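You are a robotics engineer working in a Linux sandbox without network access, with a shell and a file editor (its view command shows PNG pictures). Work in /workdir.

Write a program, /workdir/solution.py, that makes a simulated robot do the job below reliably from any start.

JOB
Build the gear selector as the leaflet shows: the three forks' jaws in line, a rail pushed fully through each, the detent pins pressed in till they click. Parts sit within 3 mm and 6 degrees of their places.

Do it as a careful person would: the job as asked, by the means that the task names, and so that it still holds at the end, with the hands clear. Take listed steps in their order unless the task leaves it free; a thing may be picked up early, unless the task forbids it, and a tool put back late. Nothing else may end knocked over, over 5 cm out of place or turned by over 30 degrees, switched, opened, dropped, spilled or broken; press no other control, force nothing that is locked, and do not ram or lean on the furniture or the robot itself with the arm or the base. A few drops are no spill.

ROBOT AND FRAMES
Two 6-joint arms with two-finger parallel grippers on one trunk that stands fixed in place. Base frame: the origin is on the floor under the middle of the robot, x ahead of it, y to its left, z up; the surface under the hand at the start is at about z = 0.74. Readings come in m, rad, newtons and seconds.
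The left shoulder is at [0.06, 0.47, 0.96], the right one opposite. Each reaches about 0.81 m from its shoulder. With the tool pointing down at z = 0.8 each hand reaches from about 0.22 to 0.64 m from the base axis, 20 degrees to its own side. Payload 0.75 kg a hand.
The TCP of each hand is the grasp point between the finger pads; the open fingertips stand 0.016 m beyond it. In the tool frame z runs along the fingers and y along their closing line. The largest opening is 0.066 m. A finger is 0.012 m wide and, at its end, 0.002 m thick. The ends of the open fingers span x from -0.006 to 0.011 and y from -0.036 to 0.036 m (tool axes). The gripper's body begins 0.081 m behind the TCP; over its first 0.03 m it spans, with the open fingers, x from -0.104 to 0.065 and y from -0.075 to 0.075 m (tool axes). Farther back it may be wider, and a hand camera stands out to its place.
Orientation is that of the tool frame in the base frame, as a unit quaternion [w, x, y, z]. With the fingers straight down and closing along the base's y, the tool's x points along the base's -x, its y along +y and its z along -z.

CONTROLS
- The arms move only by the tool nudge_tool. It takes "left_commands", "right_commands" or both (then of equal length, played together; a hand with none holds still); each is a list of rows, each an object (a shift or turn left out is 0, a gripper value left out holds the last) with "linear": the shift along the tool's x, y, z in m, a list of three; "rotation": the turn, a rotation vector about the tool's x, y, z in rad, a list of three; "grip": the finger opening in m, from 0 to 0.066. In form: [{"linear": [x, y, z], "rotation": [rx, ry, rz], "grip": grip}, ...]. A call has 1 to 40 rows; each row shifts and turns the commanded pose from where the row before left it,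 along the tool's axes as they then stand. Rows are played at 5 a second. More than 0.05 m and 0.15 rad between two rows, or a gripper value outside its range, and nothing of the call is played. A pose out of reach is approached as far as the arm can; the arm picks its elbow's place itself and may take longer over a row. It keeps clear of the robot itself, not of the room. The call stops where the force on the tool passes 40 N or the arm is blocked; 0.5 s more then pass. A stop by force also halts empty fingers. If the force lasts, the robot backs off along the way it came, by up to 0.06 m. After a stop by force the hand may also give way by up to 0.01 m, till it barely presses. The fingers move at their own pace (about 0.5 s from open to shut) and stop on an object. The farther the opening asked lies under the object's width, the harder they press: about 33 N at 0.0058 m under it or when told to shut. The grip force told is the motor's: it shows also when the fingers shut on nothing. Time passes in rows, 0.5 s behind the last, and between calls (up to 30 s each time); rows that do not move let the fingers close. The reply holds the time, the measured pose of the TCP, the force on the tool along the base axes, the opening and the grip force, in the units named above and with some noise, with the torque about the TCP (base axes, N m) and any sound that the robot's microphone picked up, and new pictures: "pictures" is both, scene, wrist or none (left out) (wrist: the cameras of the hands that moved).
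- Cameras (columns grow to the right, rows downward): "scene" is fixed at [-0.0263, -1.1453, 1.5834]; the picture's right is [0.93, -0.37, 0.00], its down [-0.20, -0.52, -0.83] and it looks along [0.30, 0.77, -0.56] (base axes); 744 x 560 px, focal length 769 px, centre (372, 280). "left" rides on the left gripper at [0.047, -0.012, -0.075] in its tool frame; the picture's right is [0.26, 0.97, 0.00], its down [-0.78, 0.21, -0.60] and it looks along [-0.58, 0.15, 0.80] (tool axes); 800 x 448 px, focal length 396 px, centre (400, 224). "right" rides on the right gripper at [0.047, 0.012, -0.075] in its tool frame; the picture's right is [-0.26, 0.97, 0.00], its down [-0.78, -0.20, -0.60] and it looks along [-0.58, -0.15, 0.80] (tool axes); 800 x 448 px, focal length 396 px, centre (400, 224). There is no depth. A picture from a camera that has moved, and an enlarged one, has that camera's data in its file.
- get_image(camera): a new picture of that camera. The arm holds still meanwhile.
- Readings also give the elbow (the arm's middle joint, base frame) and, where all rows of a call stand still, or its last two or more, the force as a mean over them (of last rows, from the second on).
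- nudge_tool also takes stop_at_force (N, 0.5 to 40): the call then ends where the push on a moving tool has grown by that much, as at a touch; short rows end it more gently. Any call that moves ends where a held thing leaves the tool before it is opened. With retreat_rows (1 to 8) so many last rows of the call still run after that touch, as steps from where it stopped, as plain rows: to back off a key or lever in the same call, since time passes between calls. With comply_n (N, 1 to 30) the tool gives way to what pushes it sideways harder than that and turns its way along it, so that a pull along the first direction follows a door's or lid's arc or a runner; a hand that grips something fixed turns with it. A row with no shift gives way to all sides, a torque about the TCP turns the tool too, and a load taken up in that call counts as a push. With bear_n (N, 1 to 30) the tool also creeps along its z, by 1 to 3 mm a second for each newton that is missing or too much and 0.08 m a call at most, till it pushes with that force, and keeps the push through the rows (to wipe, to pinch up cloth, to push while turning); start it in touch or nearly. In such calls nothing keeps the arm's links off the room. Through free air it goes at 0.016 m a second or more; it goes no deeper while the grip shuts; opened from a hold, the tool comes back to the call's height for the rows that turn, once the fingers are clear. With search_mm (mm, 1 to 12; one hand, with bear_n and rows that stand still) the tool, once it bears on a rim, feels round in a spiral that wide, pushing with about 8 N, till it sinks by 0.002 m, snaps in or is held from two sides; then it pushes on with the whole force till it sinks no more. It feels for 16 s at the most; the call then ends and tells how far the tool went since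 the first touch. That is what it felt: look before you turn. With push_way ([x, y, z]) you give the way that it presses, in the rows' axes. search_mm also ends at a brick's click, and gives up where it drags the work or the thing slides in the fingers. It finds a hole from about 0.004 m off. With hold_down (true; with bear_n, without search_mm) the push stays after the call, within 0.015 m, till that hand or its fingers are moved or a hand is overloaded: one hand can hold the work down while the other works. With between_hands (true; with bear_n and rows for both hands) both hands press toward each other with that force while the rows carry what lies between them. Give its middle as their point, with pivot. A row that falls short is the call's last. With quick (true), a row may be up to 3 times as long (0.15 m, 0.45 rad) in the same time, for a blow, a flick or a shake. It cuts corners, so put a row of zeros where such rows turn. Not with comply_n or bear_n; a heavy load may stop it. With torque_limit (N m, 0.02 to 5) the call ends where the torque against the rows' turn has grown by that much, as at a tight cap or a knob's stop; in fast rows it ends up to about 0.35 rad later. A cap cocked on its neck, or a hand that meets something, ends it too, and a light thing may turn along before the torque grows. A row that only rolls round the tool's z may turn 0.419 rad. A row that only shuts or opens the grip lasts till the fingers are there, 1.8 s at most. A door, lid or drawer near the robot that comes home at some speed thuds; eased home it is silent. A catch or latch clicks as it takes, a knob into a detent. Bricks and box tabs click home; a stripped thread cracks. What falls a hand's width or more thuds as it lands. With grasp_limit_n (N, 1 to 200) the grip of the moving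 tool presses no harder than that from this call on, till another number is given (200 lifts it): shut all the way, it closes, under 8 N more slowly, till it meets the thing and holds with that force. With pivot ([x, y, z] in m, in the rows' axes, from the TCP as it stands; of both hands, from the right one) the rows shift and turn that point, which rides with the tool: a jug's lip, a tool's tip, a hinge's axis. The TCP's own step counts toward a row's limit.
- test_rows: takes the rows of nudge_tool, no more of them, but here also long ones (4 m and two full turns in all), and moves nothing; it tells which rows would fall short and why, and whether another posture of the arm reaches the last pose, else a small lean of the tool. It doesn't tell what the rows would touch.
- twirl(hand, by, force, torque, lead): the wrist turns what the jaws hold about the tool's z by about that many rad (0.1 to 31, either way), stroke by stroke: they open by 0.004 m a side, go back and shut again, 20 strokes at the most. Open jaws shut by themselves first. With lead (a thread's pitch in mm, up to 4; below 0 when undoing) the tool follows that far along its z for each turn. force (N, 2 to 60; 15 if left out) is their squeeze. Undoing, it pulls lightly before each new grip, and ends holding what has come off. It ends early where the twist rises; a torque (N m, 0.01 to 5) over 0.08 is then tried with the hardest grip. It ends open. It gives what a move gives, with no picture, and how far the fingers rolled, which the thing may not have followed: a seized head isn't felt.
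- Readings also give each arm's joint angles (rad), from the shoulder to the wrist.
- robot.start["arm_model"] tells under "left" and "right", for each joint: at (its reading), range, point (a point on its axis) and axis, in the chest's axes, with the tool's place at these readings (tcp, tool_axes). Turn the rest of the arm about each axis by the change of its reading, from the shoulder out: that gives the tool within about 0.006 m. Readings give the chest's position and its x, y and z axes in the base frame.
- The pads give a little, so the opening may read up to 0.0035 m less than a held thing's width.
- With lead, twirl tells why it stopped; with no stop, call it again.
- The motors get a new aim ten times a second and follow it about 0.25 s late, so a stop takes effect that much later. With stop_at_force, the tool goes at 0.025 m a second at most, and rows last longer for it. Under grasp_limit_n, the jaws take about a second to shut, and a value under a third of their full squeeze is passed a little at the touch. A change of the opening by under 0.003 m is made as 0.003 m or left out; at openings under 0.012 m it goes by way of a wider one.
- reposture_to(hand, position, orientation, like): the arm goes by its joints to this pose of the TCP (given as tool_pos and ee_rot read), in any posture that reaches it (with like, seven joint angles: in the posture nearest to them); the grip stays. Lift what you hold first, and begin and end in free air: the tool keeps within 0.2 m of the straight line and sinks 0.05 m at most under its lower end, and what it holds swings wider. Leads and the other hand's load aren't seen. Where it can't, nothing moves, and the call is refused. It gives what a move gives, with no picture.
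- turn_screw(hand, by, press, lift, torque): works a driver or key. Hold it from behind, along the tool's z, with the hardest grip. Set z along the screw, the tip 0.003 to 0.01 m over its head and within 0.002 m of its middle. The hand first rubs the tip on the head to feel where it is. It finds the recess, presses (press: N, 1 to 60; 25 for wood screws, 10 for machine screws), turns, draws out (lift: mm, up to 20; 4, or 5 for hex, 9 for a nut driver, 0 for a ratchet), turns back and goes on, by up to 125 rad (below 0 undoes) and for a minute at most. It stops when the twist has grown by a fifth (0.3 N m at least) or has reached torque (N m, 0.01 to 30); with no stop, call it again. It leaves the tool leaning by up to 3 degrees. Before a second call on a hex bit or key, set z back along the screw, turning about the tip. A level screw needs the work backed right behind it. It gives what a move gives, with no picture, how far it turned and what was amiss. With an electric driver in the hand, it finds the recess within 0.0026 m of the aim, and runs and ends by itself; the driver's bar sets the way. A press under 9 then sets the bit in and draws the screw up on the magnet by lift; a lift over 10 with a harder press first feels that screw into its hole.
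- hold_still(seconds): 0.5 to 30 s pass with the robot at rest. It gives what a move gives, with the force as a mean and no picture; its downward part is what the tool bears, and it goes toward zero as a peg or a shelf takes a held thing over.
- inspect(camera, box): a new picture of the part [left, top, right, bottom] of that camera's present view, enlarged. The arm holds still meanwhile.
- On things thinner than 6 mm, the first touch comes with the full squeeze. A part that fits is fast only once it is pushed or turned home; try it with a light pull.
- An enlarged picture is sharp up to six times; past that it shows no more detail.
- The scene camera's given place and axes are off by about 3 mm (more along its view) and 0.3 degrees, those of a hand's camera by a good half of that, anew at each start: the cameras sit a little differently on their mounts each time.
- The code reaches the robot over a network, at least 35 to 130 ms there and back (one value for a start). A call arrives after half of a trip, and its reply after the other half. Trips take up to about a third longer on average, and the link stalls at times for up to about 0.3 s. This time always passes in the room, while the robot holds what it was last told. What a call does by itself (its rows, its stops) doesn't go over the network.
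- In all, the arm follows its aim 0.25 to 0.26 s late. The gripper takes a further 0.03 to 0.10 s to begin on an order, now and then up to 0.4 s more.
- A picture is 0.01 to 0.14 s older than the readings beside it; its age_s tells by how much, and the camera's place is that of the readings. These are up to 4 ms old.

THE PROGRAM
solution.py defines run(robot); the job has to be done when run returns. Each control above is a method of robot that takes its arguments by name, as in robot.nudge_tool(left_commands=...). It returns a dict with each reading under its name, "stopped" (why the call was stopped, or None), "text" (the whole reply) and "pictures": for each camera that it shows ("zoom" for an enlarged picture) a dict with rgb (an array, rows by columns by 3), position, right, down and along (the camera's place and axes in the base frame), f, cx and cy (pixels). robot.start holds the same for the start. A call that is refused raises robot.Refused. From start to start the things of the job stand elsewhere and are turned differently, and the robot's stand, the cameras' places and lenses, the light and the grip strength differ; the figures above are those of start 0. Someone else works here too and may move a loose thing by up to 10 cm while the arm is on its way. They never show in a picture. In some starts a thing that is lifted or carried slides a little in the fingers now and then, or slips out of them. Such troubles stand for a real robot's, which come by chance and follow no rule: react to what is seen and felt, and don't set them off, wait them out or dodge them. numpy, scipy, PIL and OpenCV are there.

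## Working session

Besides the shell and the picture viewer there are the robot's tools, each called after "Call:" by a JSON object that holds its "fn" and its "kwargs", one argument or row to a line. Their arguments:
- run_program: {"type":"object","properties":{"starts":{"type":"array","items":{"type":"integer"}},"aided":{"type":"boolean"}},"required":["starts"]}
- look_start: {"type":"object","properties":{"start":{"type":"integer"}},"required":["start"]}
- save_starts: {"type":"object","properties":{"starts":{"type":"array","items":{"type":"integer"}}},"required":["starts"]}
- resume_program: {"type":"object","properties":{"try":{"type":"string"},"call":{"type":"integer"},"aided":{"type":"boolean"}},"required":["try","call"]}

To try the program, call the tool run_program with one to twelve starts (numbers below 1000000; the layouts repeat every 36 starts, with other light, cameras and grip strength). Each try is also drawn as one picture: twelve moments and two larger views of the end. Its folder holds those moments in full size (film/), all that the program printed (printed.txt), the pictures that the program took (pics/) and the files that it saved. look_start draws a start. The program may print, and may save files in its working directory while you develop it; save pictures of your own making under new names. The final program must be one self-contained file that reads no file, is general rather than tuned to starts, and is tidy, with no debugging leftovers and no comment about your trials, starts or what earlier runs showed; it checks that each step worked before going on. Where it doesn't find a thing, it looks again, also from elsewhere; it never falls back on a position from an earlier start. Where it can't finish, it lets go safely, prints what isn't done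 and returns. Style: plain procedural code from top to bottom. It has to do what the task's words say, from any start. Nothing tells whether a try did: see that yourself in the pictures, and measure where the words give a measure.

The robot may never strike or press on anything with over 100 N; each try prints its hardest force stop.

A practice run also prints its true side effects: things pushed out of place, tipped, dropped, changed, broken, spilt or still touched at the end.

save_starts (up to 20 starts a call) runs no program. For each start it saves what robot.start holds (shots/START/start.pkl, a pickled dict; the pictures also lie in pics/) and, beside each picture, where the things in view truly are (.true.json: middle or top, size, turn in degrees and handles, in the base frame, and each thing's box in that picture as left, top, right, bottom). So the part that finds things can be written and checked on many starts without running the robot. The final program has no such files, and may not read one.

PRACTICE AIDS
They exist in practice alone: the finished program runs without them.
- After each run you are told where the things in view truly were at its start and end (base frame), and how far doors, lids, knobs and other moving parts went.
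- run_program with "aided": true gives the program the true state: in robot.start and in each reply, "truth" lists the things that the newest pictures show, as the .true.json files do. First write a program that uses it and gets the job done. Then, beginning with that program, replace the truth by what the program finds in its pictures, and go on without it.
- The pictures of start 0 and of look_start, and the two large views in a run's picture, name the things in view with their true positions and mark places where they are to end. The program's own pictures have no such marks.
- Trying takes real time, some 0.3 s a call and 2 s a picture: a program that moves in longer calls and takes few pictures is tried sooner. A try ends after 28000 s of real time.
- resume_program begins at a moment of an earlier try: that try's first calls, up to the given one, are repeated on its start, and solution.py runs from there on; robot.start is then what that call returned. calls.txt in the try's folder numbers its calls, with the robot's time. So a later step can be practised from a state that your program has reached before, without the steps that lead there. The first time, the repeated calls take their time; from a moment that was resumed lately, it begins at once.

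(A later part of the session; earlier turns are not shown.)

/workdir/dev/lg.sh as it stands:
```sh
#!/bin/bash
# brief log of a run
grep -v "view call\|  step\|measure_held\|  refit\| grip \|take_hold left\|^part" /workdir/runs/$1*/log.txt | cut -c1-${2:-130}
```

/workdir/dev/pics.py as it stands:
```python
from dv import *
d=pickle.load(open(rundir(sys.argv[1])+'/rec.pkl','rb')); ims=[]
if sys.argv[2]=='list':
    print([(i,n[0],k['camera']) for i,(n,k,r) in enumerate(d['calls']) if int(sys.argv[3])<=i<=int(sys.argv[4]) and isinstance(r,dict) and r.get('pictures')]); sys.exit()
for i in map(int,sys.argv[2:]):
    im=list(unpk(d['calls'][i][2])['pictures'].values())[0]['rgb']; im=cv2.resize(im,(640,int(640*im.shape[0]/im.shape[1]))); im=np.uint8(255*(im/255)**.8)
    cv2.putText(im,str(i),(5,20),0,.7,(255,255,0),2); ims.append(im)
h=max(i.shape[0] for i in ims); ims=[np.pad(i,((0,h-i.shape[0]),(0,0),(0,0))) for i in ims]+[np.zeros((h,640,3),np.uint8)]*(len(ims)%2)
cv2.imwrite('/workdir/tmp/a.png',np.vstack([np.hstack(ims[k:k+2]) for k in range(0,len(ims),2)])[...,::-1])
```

Call:
{"fn": "run_program", "kwargs": {
  "starts": [100,101,102,103]
}}

```text
start 100: the program ran to its end; ended at 1767 s after 1173 calls; force stops 0; side effects: none; picture: runs/031_start100/film.png
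truly, at the start (base frame, m): cranked fork middle [0.505, 0.225, 0.799], turned 0.0 degrees; straight fork middle [0.57, 0.056, 0.795], turned -73.0 degrees; cranked fork middle [0.565, 0.225, 0.799], turned 0.0 degrees; shift rail middle [0.456, -0.362, 0.747], turned -65.0 degrees; shift rail middle [0.55, -0.281, 0.762], turned -90.0 degrees; shift rail middle [0.686, -0.295, 0.75], turned 179.0 degrees; detent pin middle [0.268, 0.039, 0.749], turned -129.0 degrees; detent pin middle [0.537, 0.322, 0.749], turned -95.0 degrees; detent pin middle [0.435, 0.281, 0.749], turned -94.0 degrees
truly, at the end (base frame, m): cranked fork middle [0.427, -0.072, 0.815], turned 90.0 degrees; straight fork middle [0.42, -0.03, 0.815], turned -90.0 degrees; cranked fork middle [0.412, 0.012, 0.815], turned -90.0 degrees; shift rail middle [0.42, -0.023, 0.78], turned -90.0 degrees; shift rail middle [0.55, -0.281, 0.762], turned -90.0 degrees; shift rail middle [0.458, -0.023, 0.78], turned -90.0 degrees; detent pin middle [0.268, 0.039, 0.749], turned -129.0 degrees; detent pin middle [0.537, 0.322, 0.749], turned -95.0 degrees; detent pin middle [0.435, 0.281, 0.749], turned -94.0 degrees
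Trouble: the rail isn't where it was
Trouble: the rail isn't where it was
Trouble: the rail isn't where it was
Trouble: the rail isn't where it was
Trouble: the rail isn't where it was
Trouble: the rail isn't where it was
Trouble: the rail isn't where it was
Trouble: the rail isn't where it was
Trouble: the rail isn't where it was
Trouble: the rail isn't where it was
Trouble: the rail isn't where it was
Trouble: the rail isn't where it was
Trouble: the rail isn't where it was
Trouble: the rail isn't where it was
Trouble: the rail isn't where it was
Trouble: the rail isn't where it was
Trouble: the rail isn't where it was
Trouble: the rail isn't where it was
Not done: the near lane's rail, the far lane's pin, the middle lane's pin, the near lane's pin

start 101: the program ran to its end; ended at 2749 s after 1676 calls; force stops 0; side effects: none; picture: runs/031_start101/film.png
truly, at the start (base frame, m): cranked fork middle [0.505, 0.076, 0.799], turned 0.0 degrees; straight fork middle [0.699, 0.058, 0.795], turned -10.0 degrees; cranked fork middle [0.565, 0.076, 0.799], turned 0.0 degrees; shift rail middle [0.508, -0.43, 0.762], turned -90.0 degrees; shift rail middle [0.55, -0.43, 0.762], turned -90.0 degrees; shift rail middle [0.403, -0.384, 0.753], turned 68.0 degrees; detent pin middle [0.297, -0.178, 0.749], turned 132.0 degrees; detent pin middle [0.586, -0.198, 0.749], turned 173.0 degrees; detent pin middle [0.341, 0.115, 0.749], turned 55.0 degrees; leaflet middle [0.727, -0.236, 0.873], turned -92.0 degrees
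truly, at the end (base frame, m): cranked fork middle [0.413, -0.137, 0.815], turned -90.0 degrees; straight fork middle [0.42, -0.179, 0.815], turned -90.0 degrees; cranked fork middle [0.427, -0.221, 0.815], turned 90.0 degrees; shift rail middle [0.382, -0.173, 0.78], turned -90.0 degrees; shift rail middle [0.42, -0.173, 0.78], turned -90.0 degrees; shift rail middle [0.458, -0.173, 0.78], turned -90.0 degrees; detent pin middle [0.42, -0.09, 0.798], turned 170.0 degrees; detent pin middle [0.458, -0.09, 0.798], turned 136.0 degrees; detent pin middle [0.382, -0.09, 0.799], turned 93.0 degrees
The gear selector is built.

start 102: the program ran to its end; ended at 2811 s after 1636 calls; force stops 1, the hardest at 40 N; side effects: none; picture: runs/031_start102/film.png
truly, at the start (base frame, m): cranked fork middle [0.505, 0.225, 0.799], turned 0.0 degrees; straight fork middle [0.621, -0.028, 0.795], turned -4.0 degrees; cranked fork middle [0.565, 0.225, 0.799], turned 0.0 degrees; shift rail middle [0.545, -0.009, 0.747], turned 90.0 degrees; shift rail middle [0.55, -0.304, 0.762], turned -90.0 degrees; shift rail middle [0.412, -0.253, 0.747], turned 104.0 degrees; detent pin middle [0.384, 0.354, 0.749], turned 69.0 degrees; detent pin middle [0.586, 0.065, 0.749], turned 167.0 degrees; detent pin middle [0.307, 0.184, 0.749], turned -136.0 degrees; leaflet middle [0.774, -0.036, 0.873], turned -93.0 degrees
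truly, at the end (base frame, m): cranked fork middle [0.428, -0.072, 0.815], turned 90.0 degrees; straight fork middle [0.42, -0.03, 0.815], turned 90.0 degrees; cranked fork middle [0.413, 0.012, 0.815], turned -90.0 degrees; shift rail middle [0.42, -0.023, 0.78], turned -90.0 degrees; shift rail middle [0.55, -0.304, 0.762], turned -90.0 degrees; shift rail middle [0.458, -0.023, 0.78], turned -90.0 degrees; detent pin middle [0.384, 0.354, 0.749], turned 69.0 degrees; detent pin middle [0.586, 0.065, 0.749], turned 167.0 degrees; detent pin middle [0.307, 0.184, 0.749], turned -136.0 degrees
Trouble: the straight fork lies otherwise than planned
Trouble: the straight fork lies otherwise than planned
Trouble: the straight fork lies otherwise than planned
Trouble: the right arm was stopped: stopped in row 39 (right hand): the held thing left the tool; the commanded pose is now the measured one
Trouble: the rail has slipped out of the fingers
Trouble: the rail has slid too far in the fingers
Trouble: the right arm was stopped: stopped in row 2 (right hand): the force on the tool passed its limit at 40 N (the readings are from after the stop); the commanded pose is now the measured one
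Trouble: the rail isn't where it was
Trouble: the rail isn't where it was
Trouble: the rail isn't where it was
Trouble: the rail isn't where it was
Trouble: the rail isn't where it was
Trouble: the rail isn't where it was
Trouble: the rail isn't where it was
Trouble: the rail isn't where it was
Trouble: the rail isn't where it was
Trouble: the rail isn't where it was
Trouble: the rail isn't where it was
Trouble: the rail isn't where it was
Trouble: the rail isn't where it was
Trouble: the rail isn't where it was
Trouble: the rail isn't where it was
Trouble: the rail isn't where it was
Trouble: the rail isn't where it was
Not done: the near lane's rail, the far lane's pin, the middle lane's pin, the near lane's pin

start 103: the program ran to its end; ended at 2383 s after 1338 calls; force stops 0; side effects: none; picture: runs/031_start103/film.png
truly, at the start (base frame, m): cranked fork middle [0.505, 0.125, 0.799], turned 0.0 degrees; straight fork middle [0.69, 0.133, 0.795], turned 147.0 degrees; cranked fork middle [0.565, 0.125, 0.799], turned 0.0 degrees; shift rail middle [0.418, -0.39, 0.747], turned -51.0 degrees; shift rail middle [0.55, -0.381, 0.762], turned -90.0 degrees; shift rail middle [0.554, -0.151, 0.747], turned 66.0 degrees; detent pin middle [0.453, 0.131, 0.753], turned -117.0 degrees; detent pin middle [0.566, -0.009, 0.749], turned 21.0 degrees; detent pin middle [0.365, 0.242, 0.749], turned 131.0 degrees
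truly, at the end (base frame, m): cranked fork middle [0.412, -0.088, 0.815], turned -90.0 degrees; straight fork middle [0.42, -0.13, 0.815], turned 90.0 degrees; cranked fork middle [0.428, -0.172, 0.815], turned 90.0 degrees; shift rail middle [0.458, -0.123, 0.78], turned -90.0 degrees; shift rail middle [0.55, -0.381, 0.762], turned -90.0 degrees; shift rail middle [0.42, -0.123, 0.78], turned -90.0 degrees; detent pin middle [0.453, 0.131, 0.753], turned -117.0 degrees; detent pin middle [0.566, -0.009, 0.749], turned 21.0 degrees; detent pin middle [0.365, 0.242, 0.749], turned 131.0 degrees
Trouble: the rail isn't where it was
Trouble: the cranked fork isn't where it was
Trouble: the rail isn't where it was
Trouble: the rail isn't where it was
Trouble: the rail isn't where it was
Trouble: the rail isn't where it was
Trouble: the rail isn't where it was
Trouble: the rail isn't where it was
Trouble: the rail isn't where it was
Trouble: the rail isn't where it was
Trouble: the rail isn't where it was
Trouble: the rail isn't where it was
Trouble: the rail isn't where it was
Trouble: the rail isn't where it was
Trouble: the rail isn't where it was
Trouble: the rail isn't where it was
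Trouble: the rail isn't where it was
Trouble: the rail isn't where it was
Trouble: the rail isn't where it was
Not done: the near lane's rail, the far lane's pin, the middle lane's pin, the near lane's pin
```

```bash
cd /workdir; pkill -f "while true"; pkill sleep; head -30 tmp/ps.txt; ls -la --time-style=full-iso runs/031*/log.txt runs/031*/snap7*.pkl | cut -c30-; bash dev/lg.sh 031_start100 150 | head -70
```

```text
02:21:45
%CPU   RSS COMMAND
 0.3 13748 /process_api --firecracker-init --addr 0.0.0.0:2024 --max-ws-buffer-size 32768 --block-local-connections --lo
 0.2     0 [kdamond.0]
 0.0     0 [kworker/1:0-events_power_efficient]
02:23:45
%CPU   RSS COMMAND
02:25:45
%CPU   RSS COMMAND
02:27:45
%CPU   RSS COMMAND
02:29:45
%CPU   RSS COMMAND
4153 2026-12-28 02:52:44.005400012 +0000 runs/031_start100/log.txt
8252 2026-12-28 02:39:59.897367783 +0000 runs/031_start100/snap707.pkl
5638 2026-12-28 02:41:45.849372252 +0000 runs/031_start100/snap796.pkl
5509 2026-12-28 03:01:48.037422958 +0000 runs/031_start101/log.txt
3405 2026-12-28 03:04:30.709429820 +0000 runs/031_start102/log.txt
5395 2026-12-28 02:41:32.453371687 +0000 runs/031_start102/snap751.pkl
6029 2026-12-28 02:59:04.153416046 +0000 runs/031_start103/log.txt
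5020 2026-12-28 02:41:52.045836027 +0000 runs/031_start103/snap733.pkl
SURVEY 38
 examined 61 cranked fork [145.  231.7  62.5] [-0.01 -0.    1.  ] short None 
MOVE 61 cra l c3.0(0.6+1.9) w10 tilt 15/14 cpu 57
    play taken up
 crept 100 feed_in left -3.1
    play taken up
 crept 107 feed_in left 6.4
    stir 108 [-0.4 -0.6 -0.1] [ 1. -1. 11.]
    stir 109 [-0.3  0.3 -4.1] [ 2. -3.  3.]
    stir 110 [-0.9  0.7 -5.5] [-3.  2.  2.]
    play taken up
 crept 115 feed_in left 0.5
 examined 132 cranked fork [-11.8  22.3  78.3] [-0.  0.  1.] short 0.27322071890744937 [-0.3  0.3  0.3]
 examined 150 straight fork [150.1  66.2  58.1] [-0. -0.  1.] short None 
MOVE 150 str l c3.3(0.8+2.1) w10 tilt 29/29 cpu 64
 crept 203 feed_in left -2.6
 crept 211 feed_in left 0.4
 examined 224 straight fork [  0.3 -19.9  78.5] [-0. -0.  1.] short 0.5112427341325869 [0.5 0.1 0.5]
 examined 243 cranked fork [ 84.8 231.7  62.4] [ 0. -0.  1.] short None 
MOVE 250 cra l RELAY c6.0(0.6+1.9) w10 tilt 0/0 cpu 82
    play taken up
    play taken up
    play taken up
 crept 286 feed_in left -1.7
 crept 289 feed_in left 0.6
 examined 302 cranked fork [-130.7  -29.6   58.4] [-0. -0.  1.] short None 
MOVE 309 cra r c3.0(0.6+1.9) w10 tilt 14/14 cpu 88
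 crept 342 feed_in left -0.7
 crept 350 feed_in left 1.6
 examined 364 cranked fork [ 11.6 -61.6  78.4] [-0.   -0.01  1.  ] short 0.5145400244777996 [0.5 0.6 0.5]
 examined 380 rail [ 265.8 -284.    10.8] [ 1.   -0.02 -0.03] short None 
MOVE 387 rai r c2.1(0.7+1.4) w12 tilt 19/14 cpu 110
    play taken up
    play taken up
 crept 435 feed_in left -0.1
 crept 464 feed_in left -1.7
 examined 485 rail [ 38.  -79.5  40.4] [0. 1. 0.] short 65.2207034878726 [ -0.2 -65.2   0.1]
PUSH_RAIL 492
 crept 546 feed_in left -1.9
 examined 566 rail [ 38.1 -13.6  40.1] [0. 1. 0.] short -0.6961387358146851 [0.  0.7 0. ]
TROUBLE in examine 582 the rail isn't where it was
SURVEY 589
 examined 604 rail [  36.5 -352.4    6.7] [-0.42  0.91 -0.01] short None 
MOVE 604 rai r c1.3(0.4+0.9) w12 tilt 14/14 cpu 141
 crept 651 feed_in left -0.5
 crept 679 feed_in left -0.1
 examined 700 rail [ -0.2 -81.3  40. ] [-0.01  1.    0.  ] short 66.95431448953174 [  0.4 -67.   -0.1]
PUSH_RAIL 707
    play taken up
 crept 762 feed_in left -3.0
 examined 789 rail [  1.1 -14.   39.1] [ 0.01  1.   -0.01] short -0.3249317802986553 [-0.3  0.3  0.2]
TROUBLE in examine 805 the rail isn't where it was
SURVEY 812
TROUBLE in examine 827 the rail isn't where it was
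SURVEY 834
TROUBLE in examine 849 the rail isn't where it was
SURVEY 856
TROUBLE in examine 871 the rail isn't where it was
SURVEY 878
TROUBLE in examine 893 the rail isn't where it was
SURVEY 900
TROUBLE in examine 915 the rail isn't where it was
SURVEY 922
TROUBLE in examine 937 the rail isn't where it was
SURVEY 944
TROUBLE in examine 959 the rail isn't where it was
SURVEY 966
TROUBLE in examine 981 the rail isn't where it was
SURVEY 988
TROUBLE in examine 1003 the rail isn't where it was
```

```bash
cd /workdir; awk '/TROUBLE in examine 805/,/TROUBLE in examine 827/' runs/031_start100/log.txt | cut -c1-150; grep -A12 "SURVEY 38" runs/031_start100/log.txt | head -40 | grep part;  python dev/pics.py 031_start100 list 805 830
```

```text
TROUBLE in examine 805 the rail isn't where it was
  view call 807 scene q 0.68 n 2322 corr 0.2mm 0.01deg
SURVEY 812
  view call 813 scene q 0.68 n 2322 corr 0.2mm 0.01deg
part cranked fork [-11.8  22.3  78.3] [-0.  0.  1.] 0.52
part straight fork [  0.3 -19.9  78.5] [-0. -0.  1.] 0.49
part cranked fork [ 11.6 -61.6  78.4] [-0.   -0.01  1.  ] 0.46
part pin [-149.7   52.5    9.1] [-0.64 -0.77 -0.02] 0.58
part pin [ 15.5 295.4  10.5] [-0.06 -1.    0.01] 0.56
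part pin [113.9 334.7  11.8] [ 0.78  0.47 -0.42] 0.40
part rail [ 38.1 -13.6  40.1] [0. 1. 0.] 0.45
part rail [  1.1 -14.   39.1] [ 0.01  1.   -0.01] 0.59
part rail [ 124.3 -286.6   24.2] [-0.11  0.98  0.15] 0.43
  view call 819 scene q 0.68 n 2311 corr 0.2mm 0.01deg
  view call 824 right q 0.62 n 223 corr 1.9mm 0.12deg
  refit 827 rail q 0.13 n 512 doubt 0.67 [-0.6 -0.6  0.3 -0.3 -0.2 -0. ] s0.24 s0.12 r0.07 r0.08
TROUBLE in examine 827 the rail isn't where it was
part cranked fork [145.4 231.7  62.6] [-0.01 -0.    1.  ] 0.52
part straight fork [149.9  66.5  58.7] [-0.   -0.01  1.  ] 0.49
part cranked fork [ 85.5 232.1  62.4] [-0.01 -0.01  1.  ] 0.46
part pin [-149.7   52.5    9.1] [-0.64 -0.77 -0.02] 0.58
part pin [ 15.5 295.4  10.5] [-0.06 -1.    0.01] 0.56
part pin [113.9 334.7  11.8] [ 0.78  0.47 -0.42] 0.40
part rail [ 126.  -269.1   20.8] [-0.03  1.   -0.02] 0.49
part rail [ 265.6 -284.9    9.8] [ 1.   -0.02 -0.03] 0.45
part rail [ 64.  -20.9  30.8] [ 0.01 -1.   -0.02] 0.39
[(807, 'g', 'scene'), (808, 'i', 'scene'), (809, 'i', 'scene'), (810, 'i', 'scene'), (811, 'i', 'scene'), (813, 'g', 'scene'), (814, 'i', 'scene'), (815, 'i', 'scene'), (816, 'i', 'scene'), (817, 'i', 'scene'), (819, 'g', 'scene'), (820, 'i', 'scene'), (821, 'i', 'scene'), (824, 'g', 'right'), (825, 'i', 'right'), (826, 'i', 'right'), (829, 'g', 'scene'), (830, 'i', 'scene')]
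```

```bash
cd /workdir; python dev/pics.py 031_start100 815 820 821 824 825 826
```

```text
(no output)
```

View /workdir/tmp/a.png

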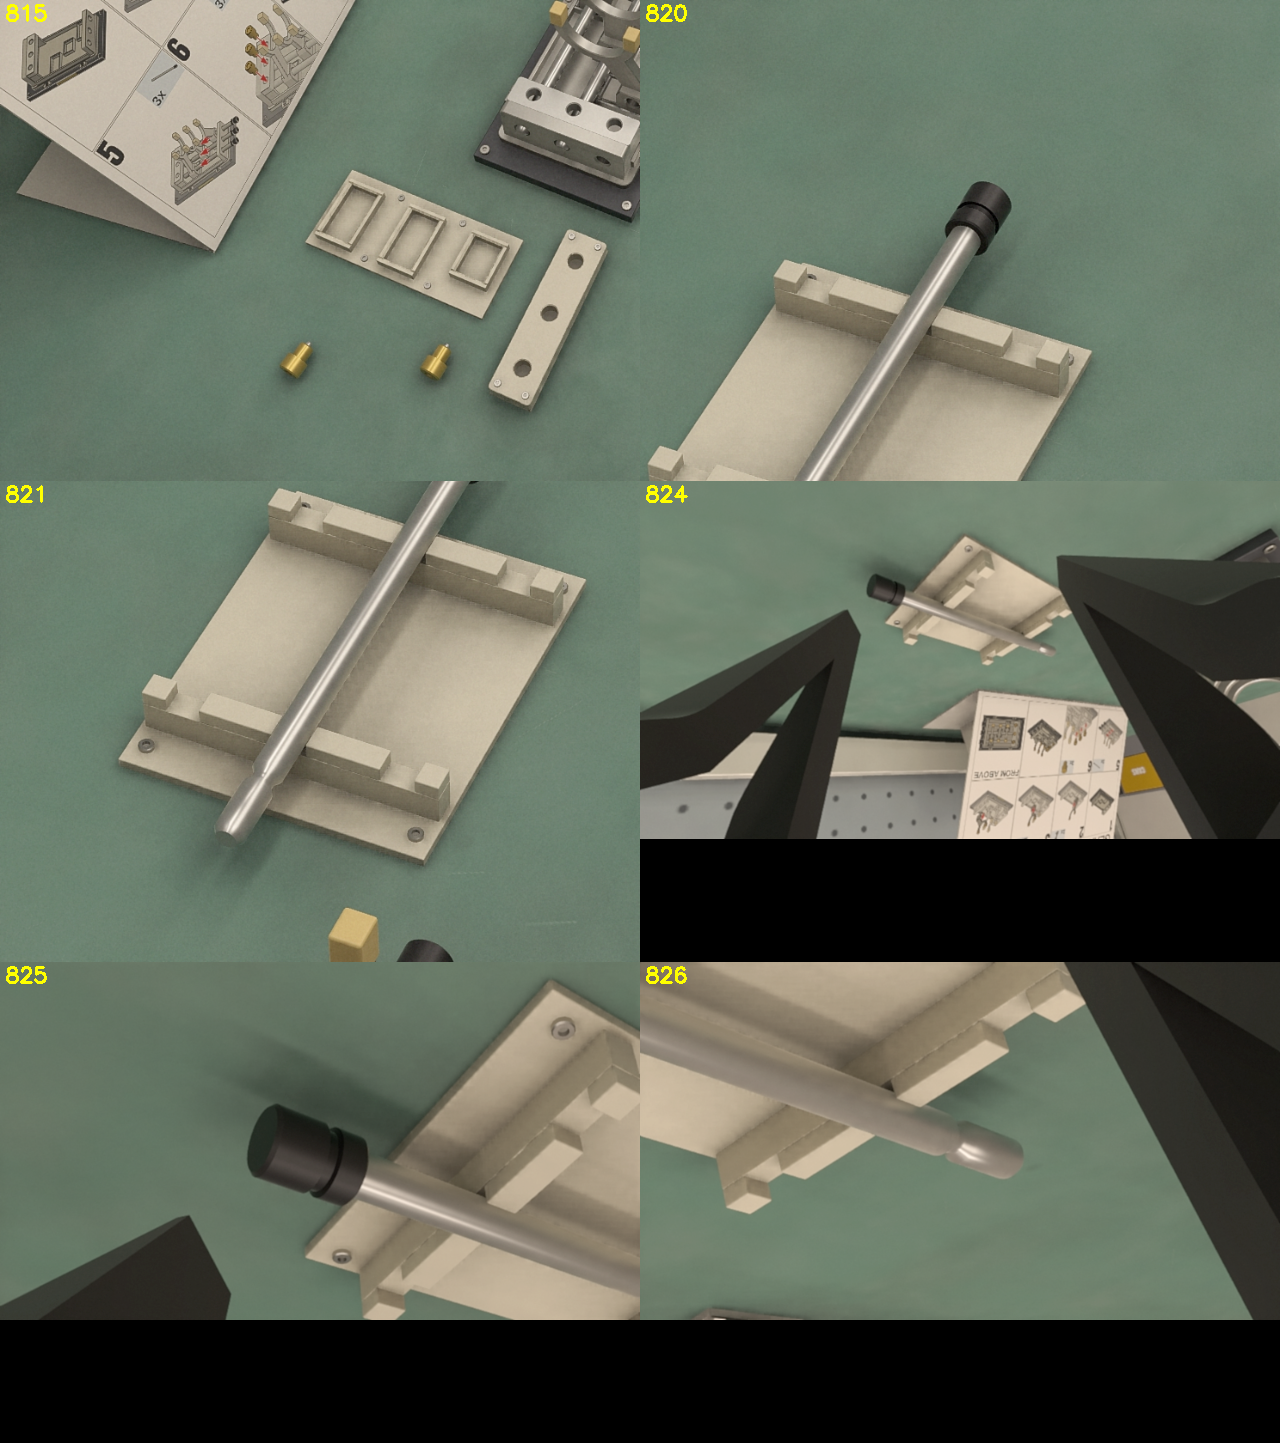

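```bash
cd /workdir; bash dev/lg.sh 031_start102 150 | grep -v "play taken" | head -90
```

```text
SURVEY 38
 examined 72 cranked fork [145.3 231.8  62.8] [-0.01 -0.    1.  ] short None 
MOVE 72 cra l c3.0(0.6+1.9) w10 tilt 15/14 cpu 52
 crept 104 feed_in left 0.1
 crept 117 feed_in left 0.5
 examined 130 cranked fork [-11.4  22.3  78.7] [-0.01 -0.    1.  ] short 0.598515023386831 [0.3 0.4 0.6]
 examined 149 straight fork [201.2 -18.7  57.5] [0. 0. 1.] short None 
MOVE 157 str r c4.6(1.7+2.4) w10 tilt 59/59 cpu 62
TROUBLE in take_hold 161 the straight fork lies otherwise than planned
 examined 181 straight fork [201.2 -18.5  57.6] [0. 0. 1.] short None 
MOVE 189 str r c4.6(1.7+2.4) w10 tilt 59/59 cpu 69
TROUBLE in take_hold 193 the straight fork lies otherwise than planned
 examined 213 straight fork [201.5 -18.3  59.2] [ 0. -0.  1.] short None 
MOVE 221 str r c4.5(1.7+2.4) w10 tilt 59/59 cpu 76
TROUBLE in take_hold 225 the straight fork lies otherwise than planned
 examined 245 straight fork [201.1 -18.6  57.4] [0. 0. 1.] short None 
MOVE 253 str r c4.6(1.7+2.4) w10 tilt 59/59 cpu 82
 crept 317 feed_in left -3.0
 crept 325 feed_in left 0.9
 examined 339 straight fork [ -0.3 -19.5  78.7] [-0.  0.  1.] short 0.6813179656872244 [-0.3  0.4  0.7]
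 examined 354 cranked fork [ 84.9 231.7  62.5] [-0.01 -0.    1.  ] short None 
MOVE 354 cra l RELAY c6.0(0.6+1.9) w10 tilt 0/0 cpu 100
 crept 389 feed_in left -0.8
 crept 392 feed_in left 1.3
 examined 406 cranked fork [-145.2   23.4   58.6] [-0.    0.01  1.  ] short None 
MOVE 413 cra r c3.0(0.6+1.9) w10 tilt 15/14 cpu 108
 crept 446 feed_in left -0.6
 crept 461 feed_in left -0.3
 examined 478 cranked fork [ 11.9 -61.7  78.4] [-0.  0.  1.] short 0.4786526926828998 [0.6 0.2 0.5]
 examined 500 rail [  -8.4 -242.8    7.7] [ 0.25 -0.97 -0.02] short None 
MOVE 500 rai r c1.1(0.4+0.7) w12 tilt 13/14 cpu 119
TROUBLE in set_down 522 the right arm was stopped: stopped in row 39 (right hand): the held thing left the tool; the commanded pose is now the measure
TROUBLE in tidy_up 522 the rail has slipped out of the fingers
SURVEY 530
 examined 562 rail [  34.4 -238.4    8.2] [ 0.09  1.   -0.01] short None 
MOVE 562 rai r c1.1(0.4+0.7) w12 tilt 14/14 cpu 138
 crept 610 feed_in left -0.3
 crept 637 feed_in left -0.4
 examined 658 rail [ 38. -81.  40.] [-0.  1.  0.] short 66.70614289917198 [  0.1 -66.7  -0.3]
PUSH_RAIL 665
 crept 723 feed_in left -1.2
 examined 744 rail [ 38.  -13.3  40.1] [-0.  1.  0.] short -1.0498566458333016 [ 0.   1.  -0.3]
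 examined 767 rail [125.    1.4   7.7] [ 0.   -1.   -0.02] short None 
MOVE 767 rai l RELAY c4.6(1.4+1.2) w12 tilt 29/30 cpu 159
TROUBLE in set_down 808 the rail has slid too far in the fingers
 crept 862 feed_in left 0.0
 crept 864 feed_in left 3.5
 examined 881 rail [138.5 314.6   8.2] [ 0.97 -0.26 -0.01] short None 
MOVE 888 rai l RELAY c2.3(0.4+0.7) w12 tilt 15/15 cpu 179
 crept 938 feed_in left 3.0
 crept 940 feed_in left 6.9
 examined 961 rail [-148.6  -82.2    8.8] [ 0.18 -0.98 -0.02] short None 
MOVE 968 rai r c1.2(0.4+0.8) w12 tilt 15/16 cpu 190
 crept 1016 feed_in left -0.5
 crept 1044 feed_in left 0.1
 examined 1064 rail [  0.1 -79.9  40.1] [0. 1. 0.] short 65.58877424786262 [  0.  -65.6  -0.1]
PUSH_RAIL 1071
TROUBLE in steer 1130 the right arm was stopped: stopped in row 2 (right hand): the force on the tool passed its limit at 40 N (the readings are from 
TROUBLE in examine 1153 the rail isn't where it was
SURVEY 1161
TROUBLE in examine 1180 the rail isn't where it was
SURVEY 1187
TROUBLE in examine 1212 the rail isn't where it was
SURVEY 1219
TROUBLE in examine 1239 the rail isn't where it was
SURVEY 1246
TROUBLE in examine 1271 the rail isn't where it was
SURVEY 1278
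TROUBLE in examine 1298 the rail isn't where it was
SURVEY 1305
TROUBLE in examine 1330 the rail isn't where it was
SURVEY 1337
TROUBLE in examine 1363 the rail isn't where it was
SURVEY 1370
TROUBLE in examine 1390 the rail isn't where it was
SURVEY 1397
TROUBLE in examine 1422 the rail isn't where it was
SURVEY 1429
TROUBLE in examine 1449 the rail isn't where it was
SURVEY 1456
TROUBLE in examine 1481 the rail isn't where it was
SURVEY 1488
TROUBLE in examine 1507 the rail isn't where it was
SURVEY 1514
TROUBLE in examine 1539 the rail isn't where it was
SURVEY 1546
TROUBLE in examine 1576 the rail isn't where it was
SURVEY 1583
TROUBLE in examine 1608 the rail isn't where it was
SURVEY 1615
```

```bash
cd /workdir; bash dev/lg.sh 031_start103 130 | grep -v "play taken" | head -56; bash dev/lg.sh 031_start101 130 | grep -v "play taken\|examined" | grep -A100 "MOVE.*pin" | cut -c1-60
```

```text
SURVEY 38
TROUBLE in examine 75 the rail isn't where it was
SURVEY 83
 examined 96 cranked fork [ 84.8 231.8  62.3] [-0. -0.  1.] short None 
MOVE 96 cra l c3.3(0.7+2.0) w10 tilt 30/29 cpu 94
 crept 135 feed_in left -6.3
 crept 142 feed_in left 0.5
TROUBLE in examine 156 the cranked fork isn't where it was
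SURVEY 164
 examined 201 straight fork [268.9 242.6  58.1] [-0.  0.  1.] short None 
MOVE 201 str l c6.8(2.0+4.2) w10 tilt 45/45 cpu 105
 crept 234 feed_in left -1.6
 crept 243 feed_in left 0.8
 examined 260 straight fork [ -0.  -19.8  78.3] [0. 0. 1.] short 0.33497364177927125 [-0.1  0.   0.3]
 examined 274 cranked fork [144.8 231.9  62.1] [0.01 0.   1.  ] short None 
MOVE 274 cra l RELAY c6.2(0.7+2.0) w10 tilt 29/29 cpu 111
 crept 317 feed_in left -1.0
 crept 321 feed_in left 0.0
 examined 335 cranked fork [-135.7   36.8   58.9] [ 0. -0.  1.] short None 
MOVE 343 cra r c3.0(0.6+1.9) w10 tilt 0/0 cpu 116
 crept 388 feed_in left 0.1
 crept 396 feed_in left 0.3
 examined 414 cranked fork [ 11.6 -61.9  78.3] [-0.   -0.01  1.  ] short 0.3119942667589335 [0.3 0.3 0.3]
 examined 430 rail [  -1.2 -280.4    7.1] [-0.62  0.78 -0.01] short None 
MOVE 430 rai r c1.2(0.4+0.7) w12 tilt 14/14 cpu 125
 crept 480 feed_in left -0.2
 crept 509 feed_in left 0.2
 examined 530 rail [ 37.8 -81.5  40.1] [-0.01  1.    0.  ] short 67.23490144309498 [  0.8 -67.2  -0.2]
PUSH_RAIL 537
 crept 592 feed_in left -1.4
 examined 614 rail [ 38.  -13.4  40.1] [-0.  1.  0.] short -0.8776826166315743 [-0.   0.9  0. ]
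 examined 637 rail [133.7 -41.    7.7] [-0.41 -0.91 -0.02] short None 
MOVE 637 rai r c4.6(2.2+1.6) w12 tilt 0/0 cpu 141
 crept 680 feed_in left 0.2
 crept 704 feed_in left -0.7
 examined 726 rail [  -0.1 -105.8   39.9] [0.   1.   0.01] short 91.52893780402393 [ -0.2 -91.5  -1.1]
PUSH_RAIL 733
 crept 795 feed_in left -2.1
 examined 816 rail [  0.1 -13.7  40.1] [ 0.  1. -0.] short -0.5976949282585906 [0.  0.6 0.1]
TROUBLE in examine 832 the rail isn't where it was
SURVEY 839
TROUBLE in examine 875 the rail isn't where it was
SURVEY 882
TROUBLE in examine 897 the rail isn't where it was
SURVEY 904
TROUBLE in examine 940 the rail isn't where it was
SURVEY 947
TROUBLE in examine 962 the rail isn't where it was
SURVEY 969
TROUBLE in examine 1005 the rail isn't where it was
SURVEY 1012
TROUBLE in examine 1027 the rail isn't where it was
SURVEY 1034
TROUBLE in examine 1065 the rail isn't where it was
SURVEY 1072
TROUBLE in examine 1087 the rail isn't where it was
MOVE 1116 pin r RELAY c4.3(0.6+0.7) w18 tilt 14/14 cpu 267
 crept 1146 feed_in left -1.2
 crept 1151 feed_in left -1.5
MOVE 1174 pin r c2.9(0.7+2.2) w18 tilt 44/45 cpu 276
 crept 1214 feed_in left 0.1
 crept 1220 feed_in left 4.0
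 felt 1221 stopped in row 3 (right hand): it sank and bears 
PRESS_PIN 1246
 crept 1257 press_pin left -1.3
 crept 1261 press_pin left -0.0
    lean 1262 [40.2 71.6 77.9] F [ 3.  0. 14.] lag [ -7. -11
    lean 1263 [40.1 71.6 77.6] F [-4. -6. 15.] lag [ -7. -20
    lean 1264 [40.  71.7 77. ] F [-7. -7. 20.] lag [ -6. -32
    lean 1265 [39.7 71.8 76.1] F [ 1. -1. 24.] lag [ -5. -41
  SOUND 1266 heard: snap
    lean 1266 [39.  71.9 72.5] F [-0. -2. 27.] lag [ -4. -45
MOVE 1307 pin r RELAY c3.9(0.4+0.6) w18 tilt 15/14 cpu 308
 crept 1337 feed_in left -0.7
 crept 1344 feed_in left -1.6
MOVE 1367 pin r c2.8(0.7+2.2) w18 tilt 44/45 cpu 318
 crept 1411 feed_in left -3.2
 crept 1416 feed_in left 3.3
 felt 1417 stopped in row 3 (right hand): it sank and bears 
PRESS_PIN 1443
 crept 1454 press_pin left -0.7
 crept 1458 press_pin left 0.2
    lean 1459 [ 2.9 71.9 76.4] F [-5. -3. 15.] lag [ -4. -16
    lean 1460 [ 2.7 72.  76.4] F [-1. -2. 18.] lag [ -4. -28
    lean 1461 [ 2.5 72.1 76.1] F [-6. -6. 20.] lag [ -4. -37
  SOUND 1462 heard: snap
    lean 1462 [ 1.8 72.4 72.7] F [ 4.  3. 20.] lag [ -4. -44
MOVE 1497 pin l RELAY c14.9(8.5+1.0) w21 tilt 44/44 cpu 336
 crept 1527 feed_in left -0.7
 crept 1532 feed_in left -0.5
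MOVE 1556 pin l c2.9(0.6+2.2) w18 tilt 44/45 cpu 344
 crept 1594 feed_in left -0.9
 crept 1600 feed_in left 4.5
 felt 1601 stopped in row 3 (left hand): it sank and bears a
PRESS_PIN 1628
 crept 1642 press_pin left -1.9
 crept 1646 press_pin left 0.2
    lean 1647 [-37.3  72.3  77.8] F [-5. -6. 12.] lag [ -6. 
    lean 1648 [-37.5  72.2  77.4] F [-2. -4. 17.] lag [ -5. 
    lean 1649 [-37.9  72.3  76.9] F [-2. -2. 21.] lag [ -4. 
  SOUND 1650 heard: snap
    lean 1650 [-38.7  72.1  72.8] F [ 3.  2. 23.] lag [ -3. 
```

```bash
cd /workdir; awk '/examined 130/,/TROUBLE in take_hold 161/' runs/031_start102/log.txt | cut -c1-140;  awk '/MOVE 253/,/crept 317/' runs/031_start102/log.txt | grep -v step | cut -c1-140; awk '/PUSH_RAIL 1071/,/SURVEY 1161/' runs/031_start102/log.txt | cut -c1-140
```

```text
 examined 130 cranked fork [-11.4  22.3  78.7] [-0.01 -0.    1.  ] short 0.598515023386831 [0.3 0.4 0.6]
  view call 132 scene q 0.69 n 2244 corr 0.5mm 0.02deg
  view call 138 scene q 0.69 n 2244 corr 0.4mm 0.02deg
  view call 143 right q 0.52 n 219 corr 0.7mm 0.16deg
  refit 145 straight fork q 0.39 n 647 doubt 0.41 [ 1.2  0.5  0.4 -0.  -0.2 -0. ] s0.42 r0.36
  view call 147 right q 0.54 n 221 corr 1.1mm 0.21deg
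  refit 149 straight fork q 0.38 n 946 doubt 0.30 [ 0.1  0.  -0.4 -0.1  0.   0.1] s0.40 r0.38 r0.38
 examined 149 straight fork [201.2 -18.7  57.5] [0. 0. 1.] short None 
  view call 152 scene q 0.69 n 2245 corr 0.4mm 0.02deg
MOVE 157 str r c4.6(1.7+2.4) w10 tilt 59/59 cpu 62
  view call 160 right q 0.00 n 0 corr 0.0mm 0.00deg
  refit 161 straight fork q 0.47 n 92 doubt 0.87 [ 0.9  1.1  1.1 -1.   0.3  0.9] r0.47
TROUBLE in take_hold 161 the straight fork lies otherwise than planned
MOVE 253 str r c4.6(1.7+2.4) w10 tilt 59/59 cpu 82
  view call 256 right q 0.00 n 0 corr 0.0mm 0.00deg
  refit 257 straight fork q 0.48 n 94 doubt 0.86 [ 1.1  1.   0.8 -0.7  0.2  0.7] r0.48
 crept 268 take_hold left -0.9
 grip 269 right 0 -> 10.3
  view call 274 right q 0.24 n 242 corr 0.0mm 0.00deg
  view call 276 scene q 0.67 n 1215 corr 0.4mm 0.03deg
  measure_held 278 straight fork q 0.39 n 148 doubt 0.73 [ 1.1 -0.2  0.3 -0.2  2.1  1.2] r0.39 s0.39
  view call 280 left q 0.43 n 807 corr 0.7mm 0.12deg
  measure_held 282 straight fork q 0.32 n 455 doubt 0.28 [ 1.6  0.7 -1.8  1.1 -2.  -0.1] r0.36 s0.43 l0.28
  measure_held 282 straight fork q 0.24 n 455 doubt 0.29 [ 0.7  0.9 -0.9  0.5  0.9  0. ] r0.34 s0.40 l0.16
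  measure_held 282 straight fork q 0.32 n 455 doubt 0.32 [ 2.4  1.2 -3.3  0.5 -2.4 -0.3] r0.20 s0.44 l0.31
  measure_held 282 straight fork q 0.29 n 464 doubt 0.35 [ 2.5  2.2 -3.6  0.5 -2.5 -0.6] r0.12 s0.44 l0.30
  measure_held 282 straight fork q 0.31 n 456 doubt 0.31 [ 2.4  1.3 -3.4  0.5 -2.4 -0.3] r0.19 s0.44 l0.31
  view call 284 left q 0.43 n 972 corr 1.2mm 0.06deg
  measure_held 286 straight fork q 0.31 n 730 doubt 0.22 [ 1.4  1.1 -2.1  1.4 -1.8 -0.2] r0.37 s0.44 l0.27 l0.30
  measure_held 286 straight fork q 0.32 n 738 doubt 0.23 [ 2.   1.7 -3.   1.1 -2.  -0.5] r0.23 s0.45 l0.32 l0.31
  measure_held 286 straight fork q 0.27 n 731 doubt 0.24 [ 1.   1.  -1.5  0.8 -0.3 -0.1] r0.35 s0.41 l0.19 l0.28
  measure_held 286 straight fork q 0.32 n 739 doubt 0.25 [ 2.1  2.  -3.1  1.1 -2.  -0.6] r0.17 s0.44 l0.33 l0.32
  measure_held 286 straight fork q 0.15 n 759 doubt 0.26 [ 3.   2.1  0.7 -1.6  2.5 -0.1] r0.09 s0.17 l0.12 l0.20
  view call 288 left q 0.42 n 998 corr 0.5mm 0.03deg
  measure_held 290 straight fork q 0.32 n 992 doubt 0.19 [ 1.3  1.3 -2.3  1.4 -1.7 -0.2] r0.37 s0.44 l0.27 l0.31 l0.31
  measure_held 290 straight fork q 0.32 n 993 doubt 0.19 [ 1.3  1.4 -2.3  1.4 -1.7 -0.2] r0.35 s0.44 l0.28 l0.31 l0.31
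  measure_held 290 straight fork q 0.28 n 997 doubt 0.21 [ 0.9  1.3 -1.7  0.8 -0.5 -0.2] r0.35 s0.41 l0.20 l0.29 l0.29
  measure_held 290 straight fork q 0.17 n 1025 doubt 0.22 [ 2.9  2.1  0.6 -1.3  2.3 -0.1] r0.09 s0.17 l0.12 l0.21 l0.20
  measure_held 290 straight fork q 0.32 n 1008 doubt 0.23 [ 2.   2.2 -3.   1.2 -1.9 -0.7] r0.14 s0.44 l0.34 l0.33 l0.32
  view call 293 right q 0.24 n 227 corr 0.0mm 0.00deg
  view call 295 scene q 0.67 n 1196 corr 0.4mm 0.03deg
  measure_held 297 straight fork q 0.35 n 136 doubt 0.66 [ 1.2 -1.1 -4.4 -1.1 -2.1  0.2] r0.31 s0.39
  view call 299 left q 0.42 n 1084 corr 0.5mm 0.02deg
  measure_held 301 straight fork q 0.32 n 399 doubt 0.33 [-0.6  0.5 -0.2 -0.3 -0.1 -0.5] r0.13 s0.40 l0.34
  measure_held 301 straight fork q 0.32 n 399 doubt 0.33 [-0.5  0.5 -0.2 -0.3 -0.1 -0.5] r0.13 s0.40 l0.34
  measure_held 301 straight fork q 0.16 n 420 doubt 0.40 [12.9  3.6 -1.7  0.8 -1.4  0.4] r0.10 s0.08 l0.21
  measure_held 301 straight fork q 0.33 n 388 doubt 0.33 [-1.8 -1.6  0.7  0.2  0.5  0.8] r0.41 s0.29 l0.32
  measure_held 301 straight fork q 0.31 n 401 doubt 0.33 [-0.4  0.6 -0.2 -0.3 -0.1 -0.6] r0.12 s0.40 l0.34
  view call 303 left q 0.42 n 1091 corr 0.3mm 0.03deg
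  measure_held 305 straight fork q 0.33 n 662 doubt 0.27 [-0.5  0.5  0.  -0.3 -0.1 -0.5] r0.14 s0.40 l0.35 l0.34
  measure_held 305 straight fork q 0.33 n 663 doubt 0.27 [-0.5  0.5  0.  -0.3 -0.1 -0.5] r0.14 s0.40 l0.35 l0.34
  measure_held 305 straight fork q 0.19 n 726 doubt 0.36 [10.4  3.8 -1.3  0.1 -1.4 -0.8] r0.09 s0.03 l0.22 l0.22
  measure_held 305 straight fork q 0.33 n 645 doubt 0.25 [-1.9 -1.5  0.6  0.1  0.4  0.8] r0.41 s0.29 l0.33 l0.33
  measure_held 305 straight fork q 0.33 n 659 doubt 0.32 [-0.7  0.2  0.1 -0.2  0.  -0.3] r0.14 s0.40 l0.35 l0.35
  view call 307 left q 0.42 n 1079 corr 0.3mm 0.02deg
  measure_held 309 straight fork q 0.34 n 933 doubt 0.25 [-0.5  0.6  0.1 -0.3 -0.  -0.5] r0.14 s0.40 l0.35 l0.35 l0.35
  measure_held 309 straight fork q 0.34 n 932 doubt 0.25 [-0.4  0.6  0.1 -0.3 -0.  -0.5] r0.14 s0.40 l0.35 l0.35 l0.35
  measure_held 309 straight fork q 0.22 n 1001 doubt 0.37 [ 6.8  4.2 -0.7 -0.4 -1.  -1.9] r0.04 s0.01 l0.26 l0.26 l0.25
  measure_held 309 straight fork q 0.33 n 904 doubt 0.22 [-1.8 -1.4  0.6  0.1  0.4  0.7] r0.42 s0.28 l0.33 l0.33 l0.33
  measure_held 309 straight fork q 0.31 n 983 doubt 0.23 [ 2.2  1.9 -0.2 -0.3 -0.5 -1.3] r0.12 s0.18 l0.34 l0.34 l0.34
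 crept 317 feed_in left -3.0
PUSH_RAIL 1071
  view call 1073 right q 0.55 n 369 corr 0.7mm 0.08deg
  refit 1075 rail q 0.47 n 100 doubt 2.48 [ 0.1 -0.3 -0.3 -0.1 -0.3 -0. ] r0.47
    step 1076 behind 0.0 left 32.6 side [0.1 0.5 0.5] rot [-4.  0.  2.] F [-5. -2.  3.] 
    step 1077 behind 0.0 left 28.4 side [-0.3 -0.1 -0.1] rot [-4.  1.  1.] F [-5. -2.  3.] 
    step 1078 behind 0.0 left 24.0 side [-0.2  0.2  0.1] rot [-4. -0.  3.] F [-5. -2.  3.] 
    step 1079 behind 0.0 left 20.4 side [-0.   0.3  0.3] rot [-3. -0.  2.] F [-6. -2.  3.] 
    step 1080 behind 0.0 left 16.7 side [-0.1  0.1  0.1] rot [-4. -1.  4.] F [-5. -3.  3.] 
    step 1081 behind 0.0 left 13.0 side [-0.4  0.1  0. ] rot [-4. -1.  5.] F [-4. -3.  2.] 
    step 1082 behind 0.0 left 8.8 side [-0.6  0.3  0.3] rot [-4.  1.  3.] F [-5. -2.  3.] 
    step 1083 behind 0.0 left 4.9 side [ 0.2 -0.1 -0.1] rot [-4.  0.  4.] F [-6. -3.  4.] 
    step 1084 behind 0.0 left 0.9 side [0.5 0.  0.1] rot [-5. -0.  4.] F [-6. -2.  3.] 
    step 1085 behind 0.0 left 0.3 side [0.8 0.  0.1] rot [-4. -2.  4.] F [-4. -2.  3.] 
    step 1086 behind 0.1 left -0.5 side [0.6 0.4 0.5] rot [-4. -4.  5.] F [-4. -2.  3.] 
    step 1087 behind 0.0 left -0.8 side [0.7 0.3 0.4] rot [-3. -7.  7.] F [-2. -0.  3.] 
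 crept 1087 take_hold left -0.8
 grip 1088 right 0 -> 17.2
  view call 1090 right q 0.73 n 123 corr 0.6mm 0.11deg
  view call 1093 scene q 0.72 n 804 corr 0.5mm 0.04deg
  measure_held 1094 rail q 0.44 n 29 doubt 3.28 [ 2.   0.4 -2.8 -0.3  0.8 -0.3] r0.44
  view call 1097 left q 0.46 n 1154 corr 0.4mm 0.04deg
  measure_held 1100 rail q 0.37 n 134 doubt 1.77 [-0.9  0.4  2.   0.4 -0.2  0.4] r0.40 l0.34 l0.39
  view call 1102 left q 0.41 n 767 corr 0.4mm 0.08deg
  measure_held 1105 rail q 0.38 n 270 doubt 0.68 [-0.4 -0.   0.3 -0.1 -1.  -0.1] r0.35 l0.33 l0.49 l0.44 l0.32
  view call 1107 left q 0.44 n 502 corr 0.3mm 0.06deg
  measure_held 1110 rail q 0.37 n 391 doubt 0.30 [-0.5  0.1  0.2  0.   0.1  0. ] r0.35 l0.29 l0.50 l0.43 l0.32 l0.36 l0.35
    step 1112 behind 0.0 left 55.3 side [ 0.1  0.  -0.6] rot [ 3. -5. -1.] F [-5. -3.  3.] 
    step 1113 behind 0.0 left 50.5 side [ 0.1  0.  -0.6] rot [ 1. -4. -1.] F [-6. -3.  3.] 
    step 1114 behind 0.0 left 44.8 side [ 0.   0.  -0.6] rot [ 2. -7. -1.] F [-6. -4.  4.] 
    step 1115 behind 0.0 left 39.9 side [-0.1  0.  -0.5] rot [ 2. -5. -2.] F [-7. -3.  3.] 
    step 1116 behind 0.0 left 35.3 side [-0.   0.  -0.6] rot [ 1. -7. -2.] F [-5. -4.  4.] 
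    step 1117 behind 0.0 left 30.8 side [-0.1  0.  -0.5] rot [ 0. -8. -3.] F [-5. -3.  4.] 
    step 1118 behind 0.0 left 24.9 side [-0.   0.  -0.5] rot [ 1. -1.  1.] F [-6. -4.  2.] 
    step 1119 behind 0.0 left 21.1 side [-0.1  0.  -0.4] rot [ 2. -4.  2.] F [-6. -5.  4.] 
    step 1120 behind 0.0 left 15.5 side [-0.   0.  -0.4] rot [ 2. -3.  1.] F [-5. -3.  3.] 
    step 1121 behind 0.0 left 11.7 side [-0.1  0.  -0.6] rot [ 2. -3.  1.] F [-8. -9.  6.] 
    step 1122 behind 0.0 left 4.5 side [-0.1  0.  -0.4] rot [ 3. -4.  3.] F [-7. -6.  5.] 
    step 1123 behind 0.0 left 0.2 side [-0.2  0.  -0.3] rot [ 2. -8.  2.] F [-7. -5.  6.] 
    step 1124 behind 0.0 left -1.3 side [-0.1  0.  -0.2] rot [ 2. -6.  3.] F [-12. -11.  10.] 
    step 1125 behind 0.9 left -1.4 side [-0.2  0.  -0.4] rot [ 1. -5.  3.] F [-14. -15.  11.] 
    step 1126 behind 2.5 left -1.4 side [-0.1  0.  -0.5] rot [ 0. -3.  1.] F [-15. -19.  13.] 
    step 1127 behind 4.1 left -1.5 side [ 0.   0.  -0.5] rot [-0. -2.  0.] F [-18. -23.  16.] 
    step 1128 behind 5.6 left -1.5 side [ 0.2  0.  -0.6] rot [-1. -1. -1.] F [-20. -25.  19.] 
TROUBLE in steer 1130 the right arm was stopped: stopped in row 2 (right hand): the force on the tool passed its limit at 40 N (the readings
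 grip 1132 right 28 -> 28.2
  view call 1138 scene q 0.67 n 2101 corr 0.3mm 0.01deg
  view call 1144 scene q 0.67 n 2100 corr 0.2mm 0.01deg
  view call 1150 right q 0.52 n 1191 corr 0.4mm 0.04deg
  refit 1153 rail q 0.34 n 241 doubt 0.75 [ 5.3  1.6 -1.4  0.  -0.4  0. ] s0.50 s0.44 r0.17 r0.27
TROUBLE in examine 1153 the rail isn't where it was
  view call 1156 scene q 0.68 n 2186 corr 0.3mm 0.01deg
SURVEY 1161
```

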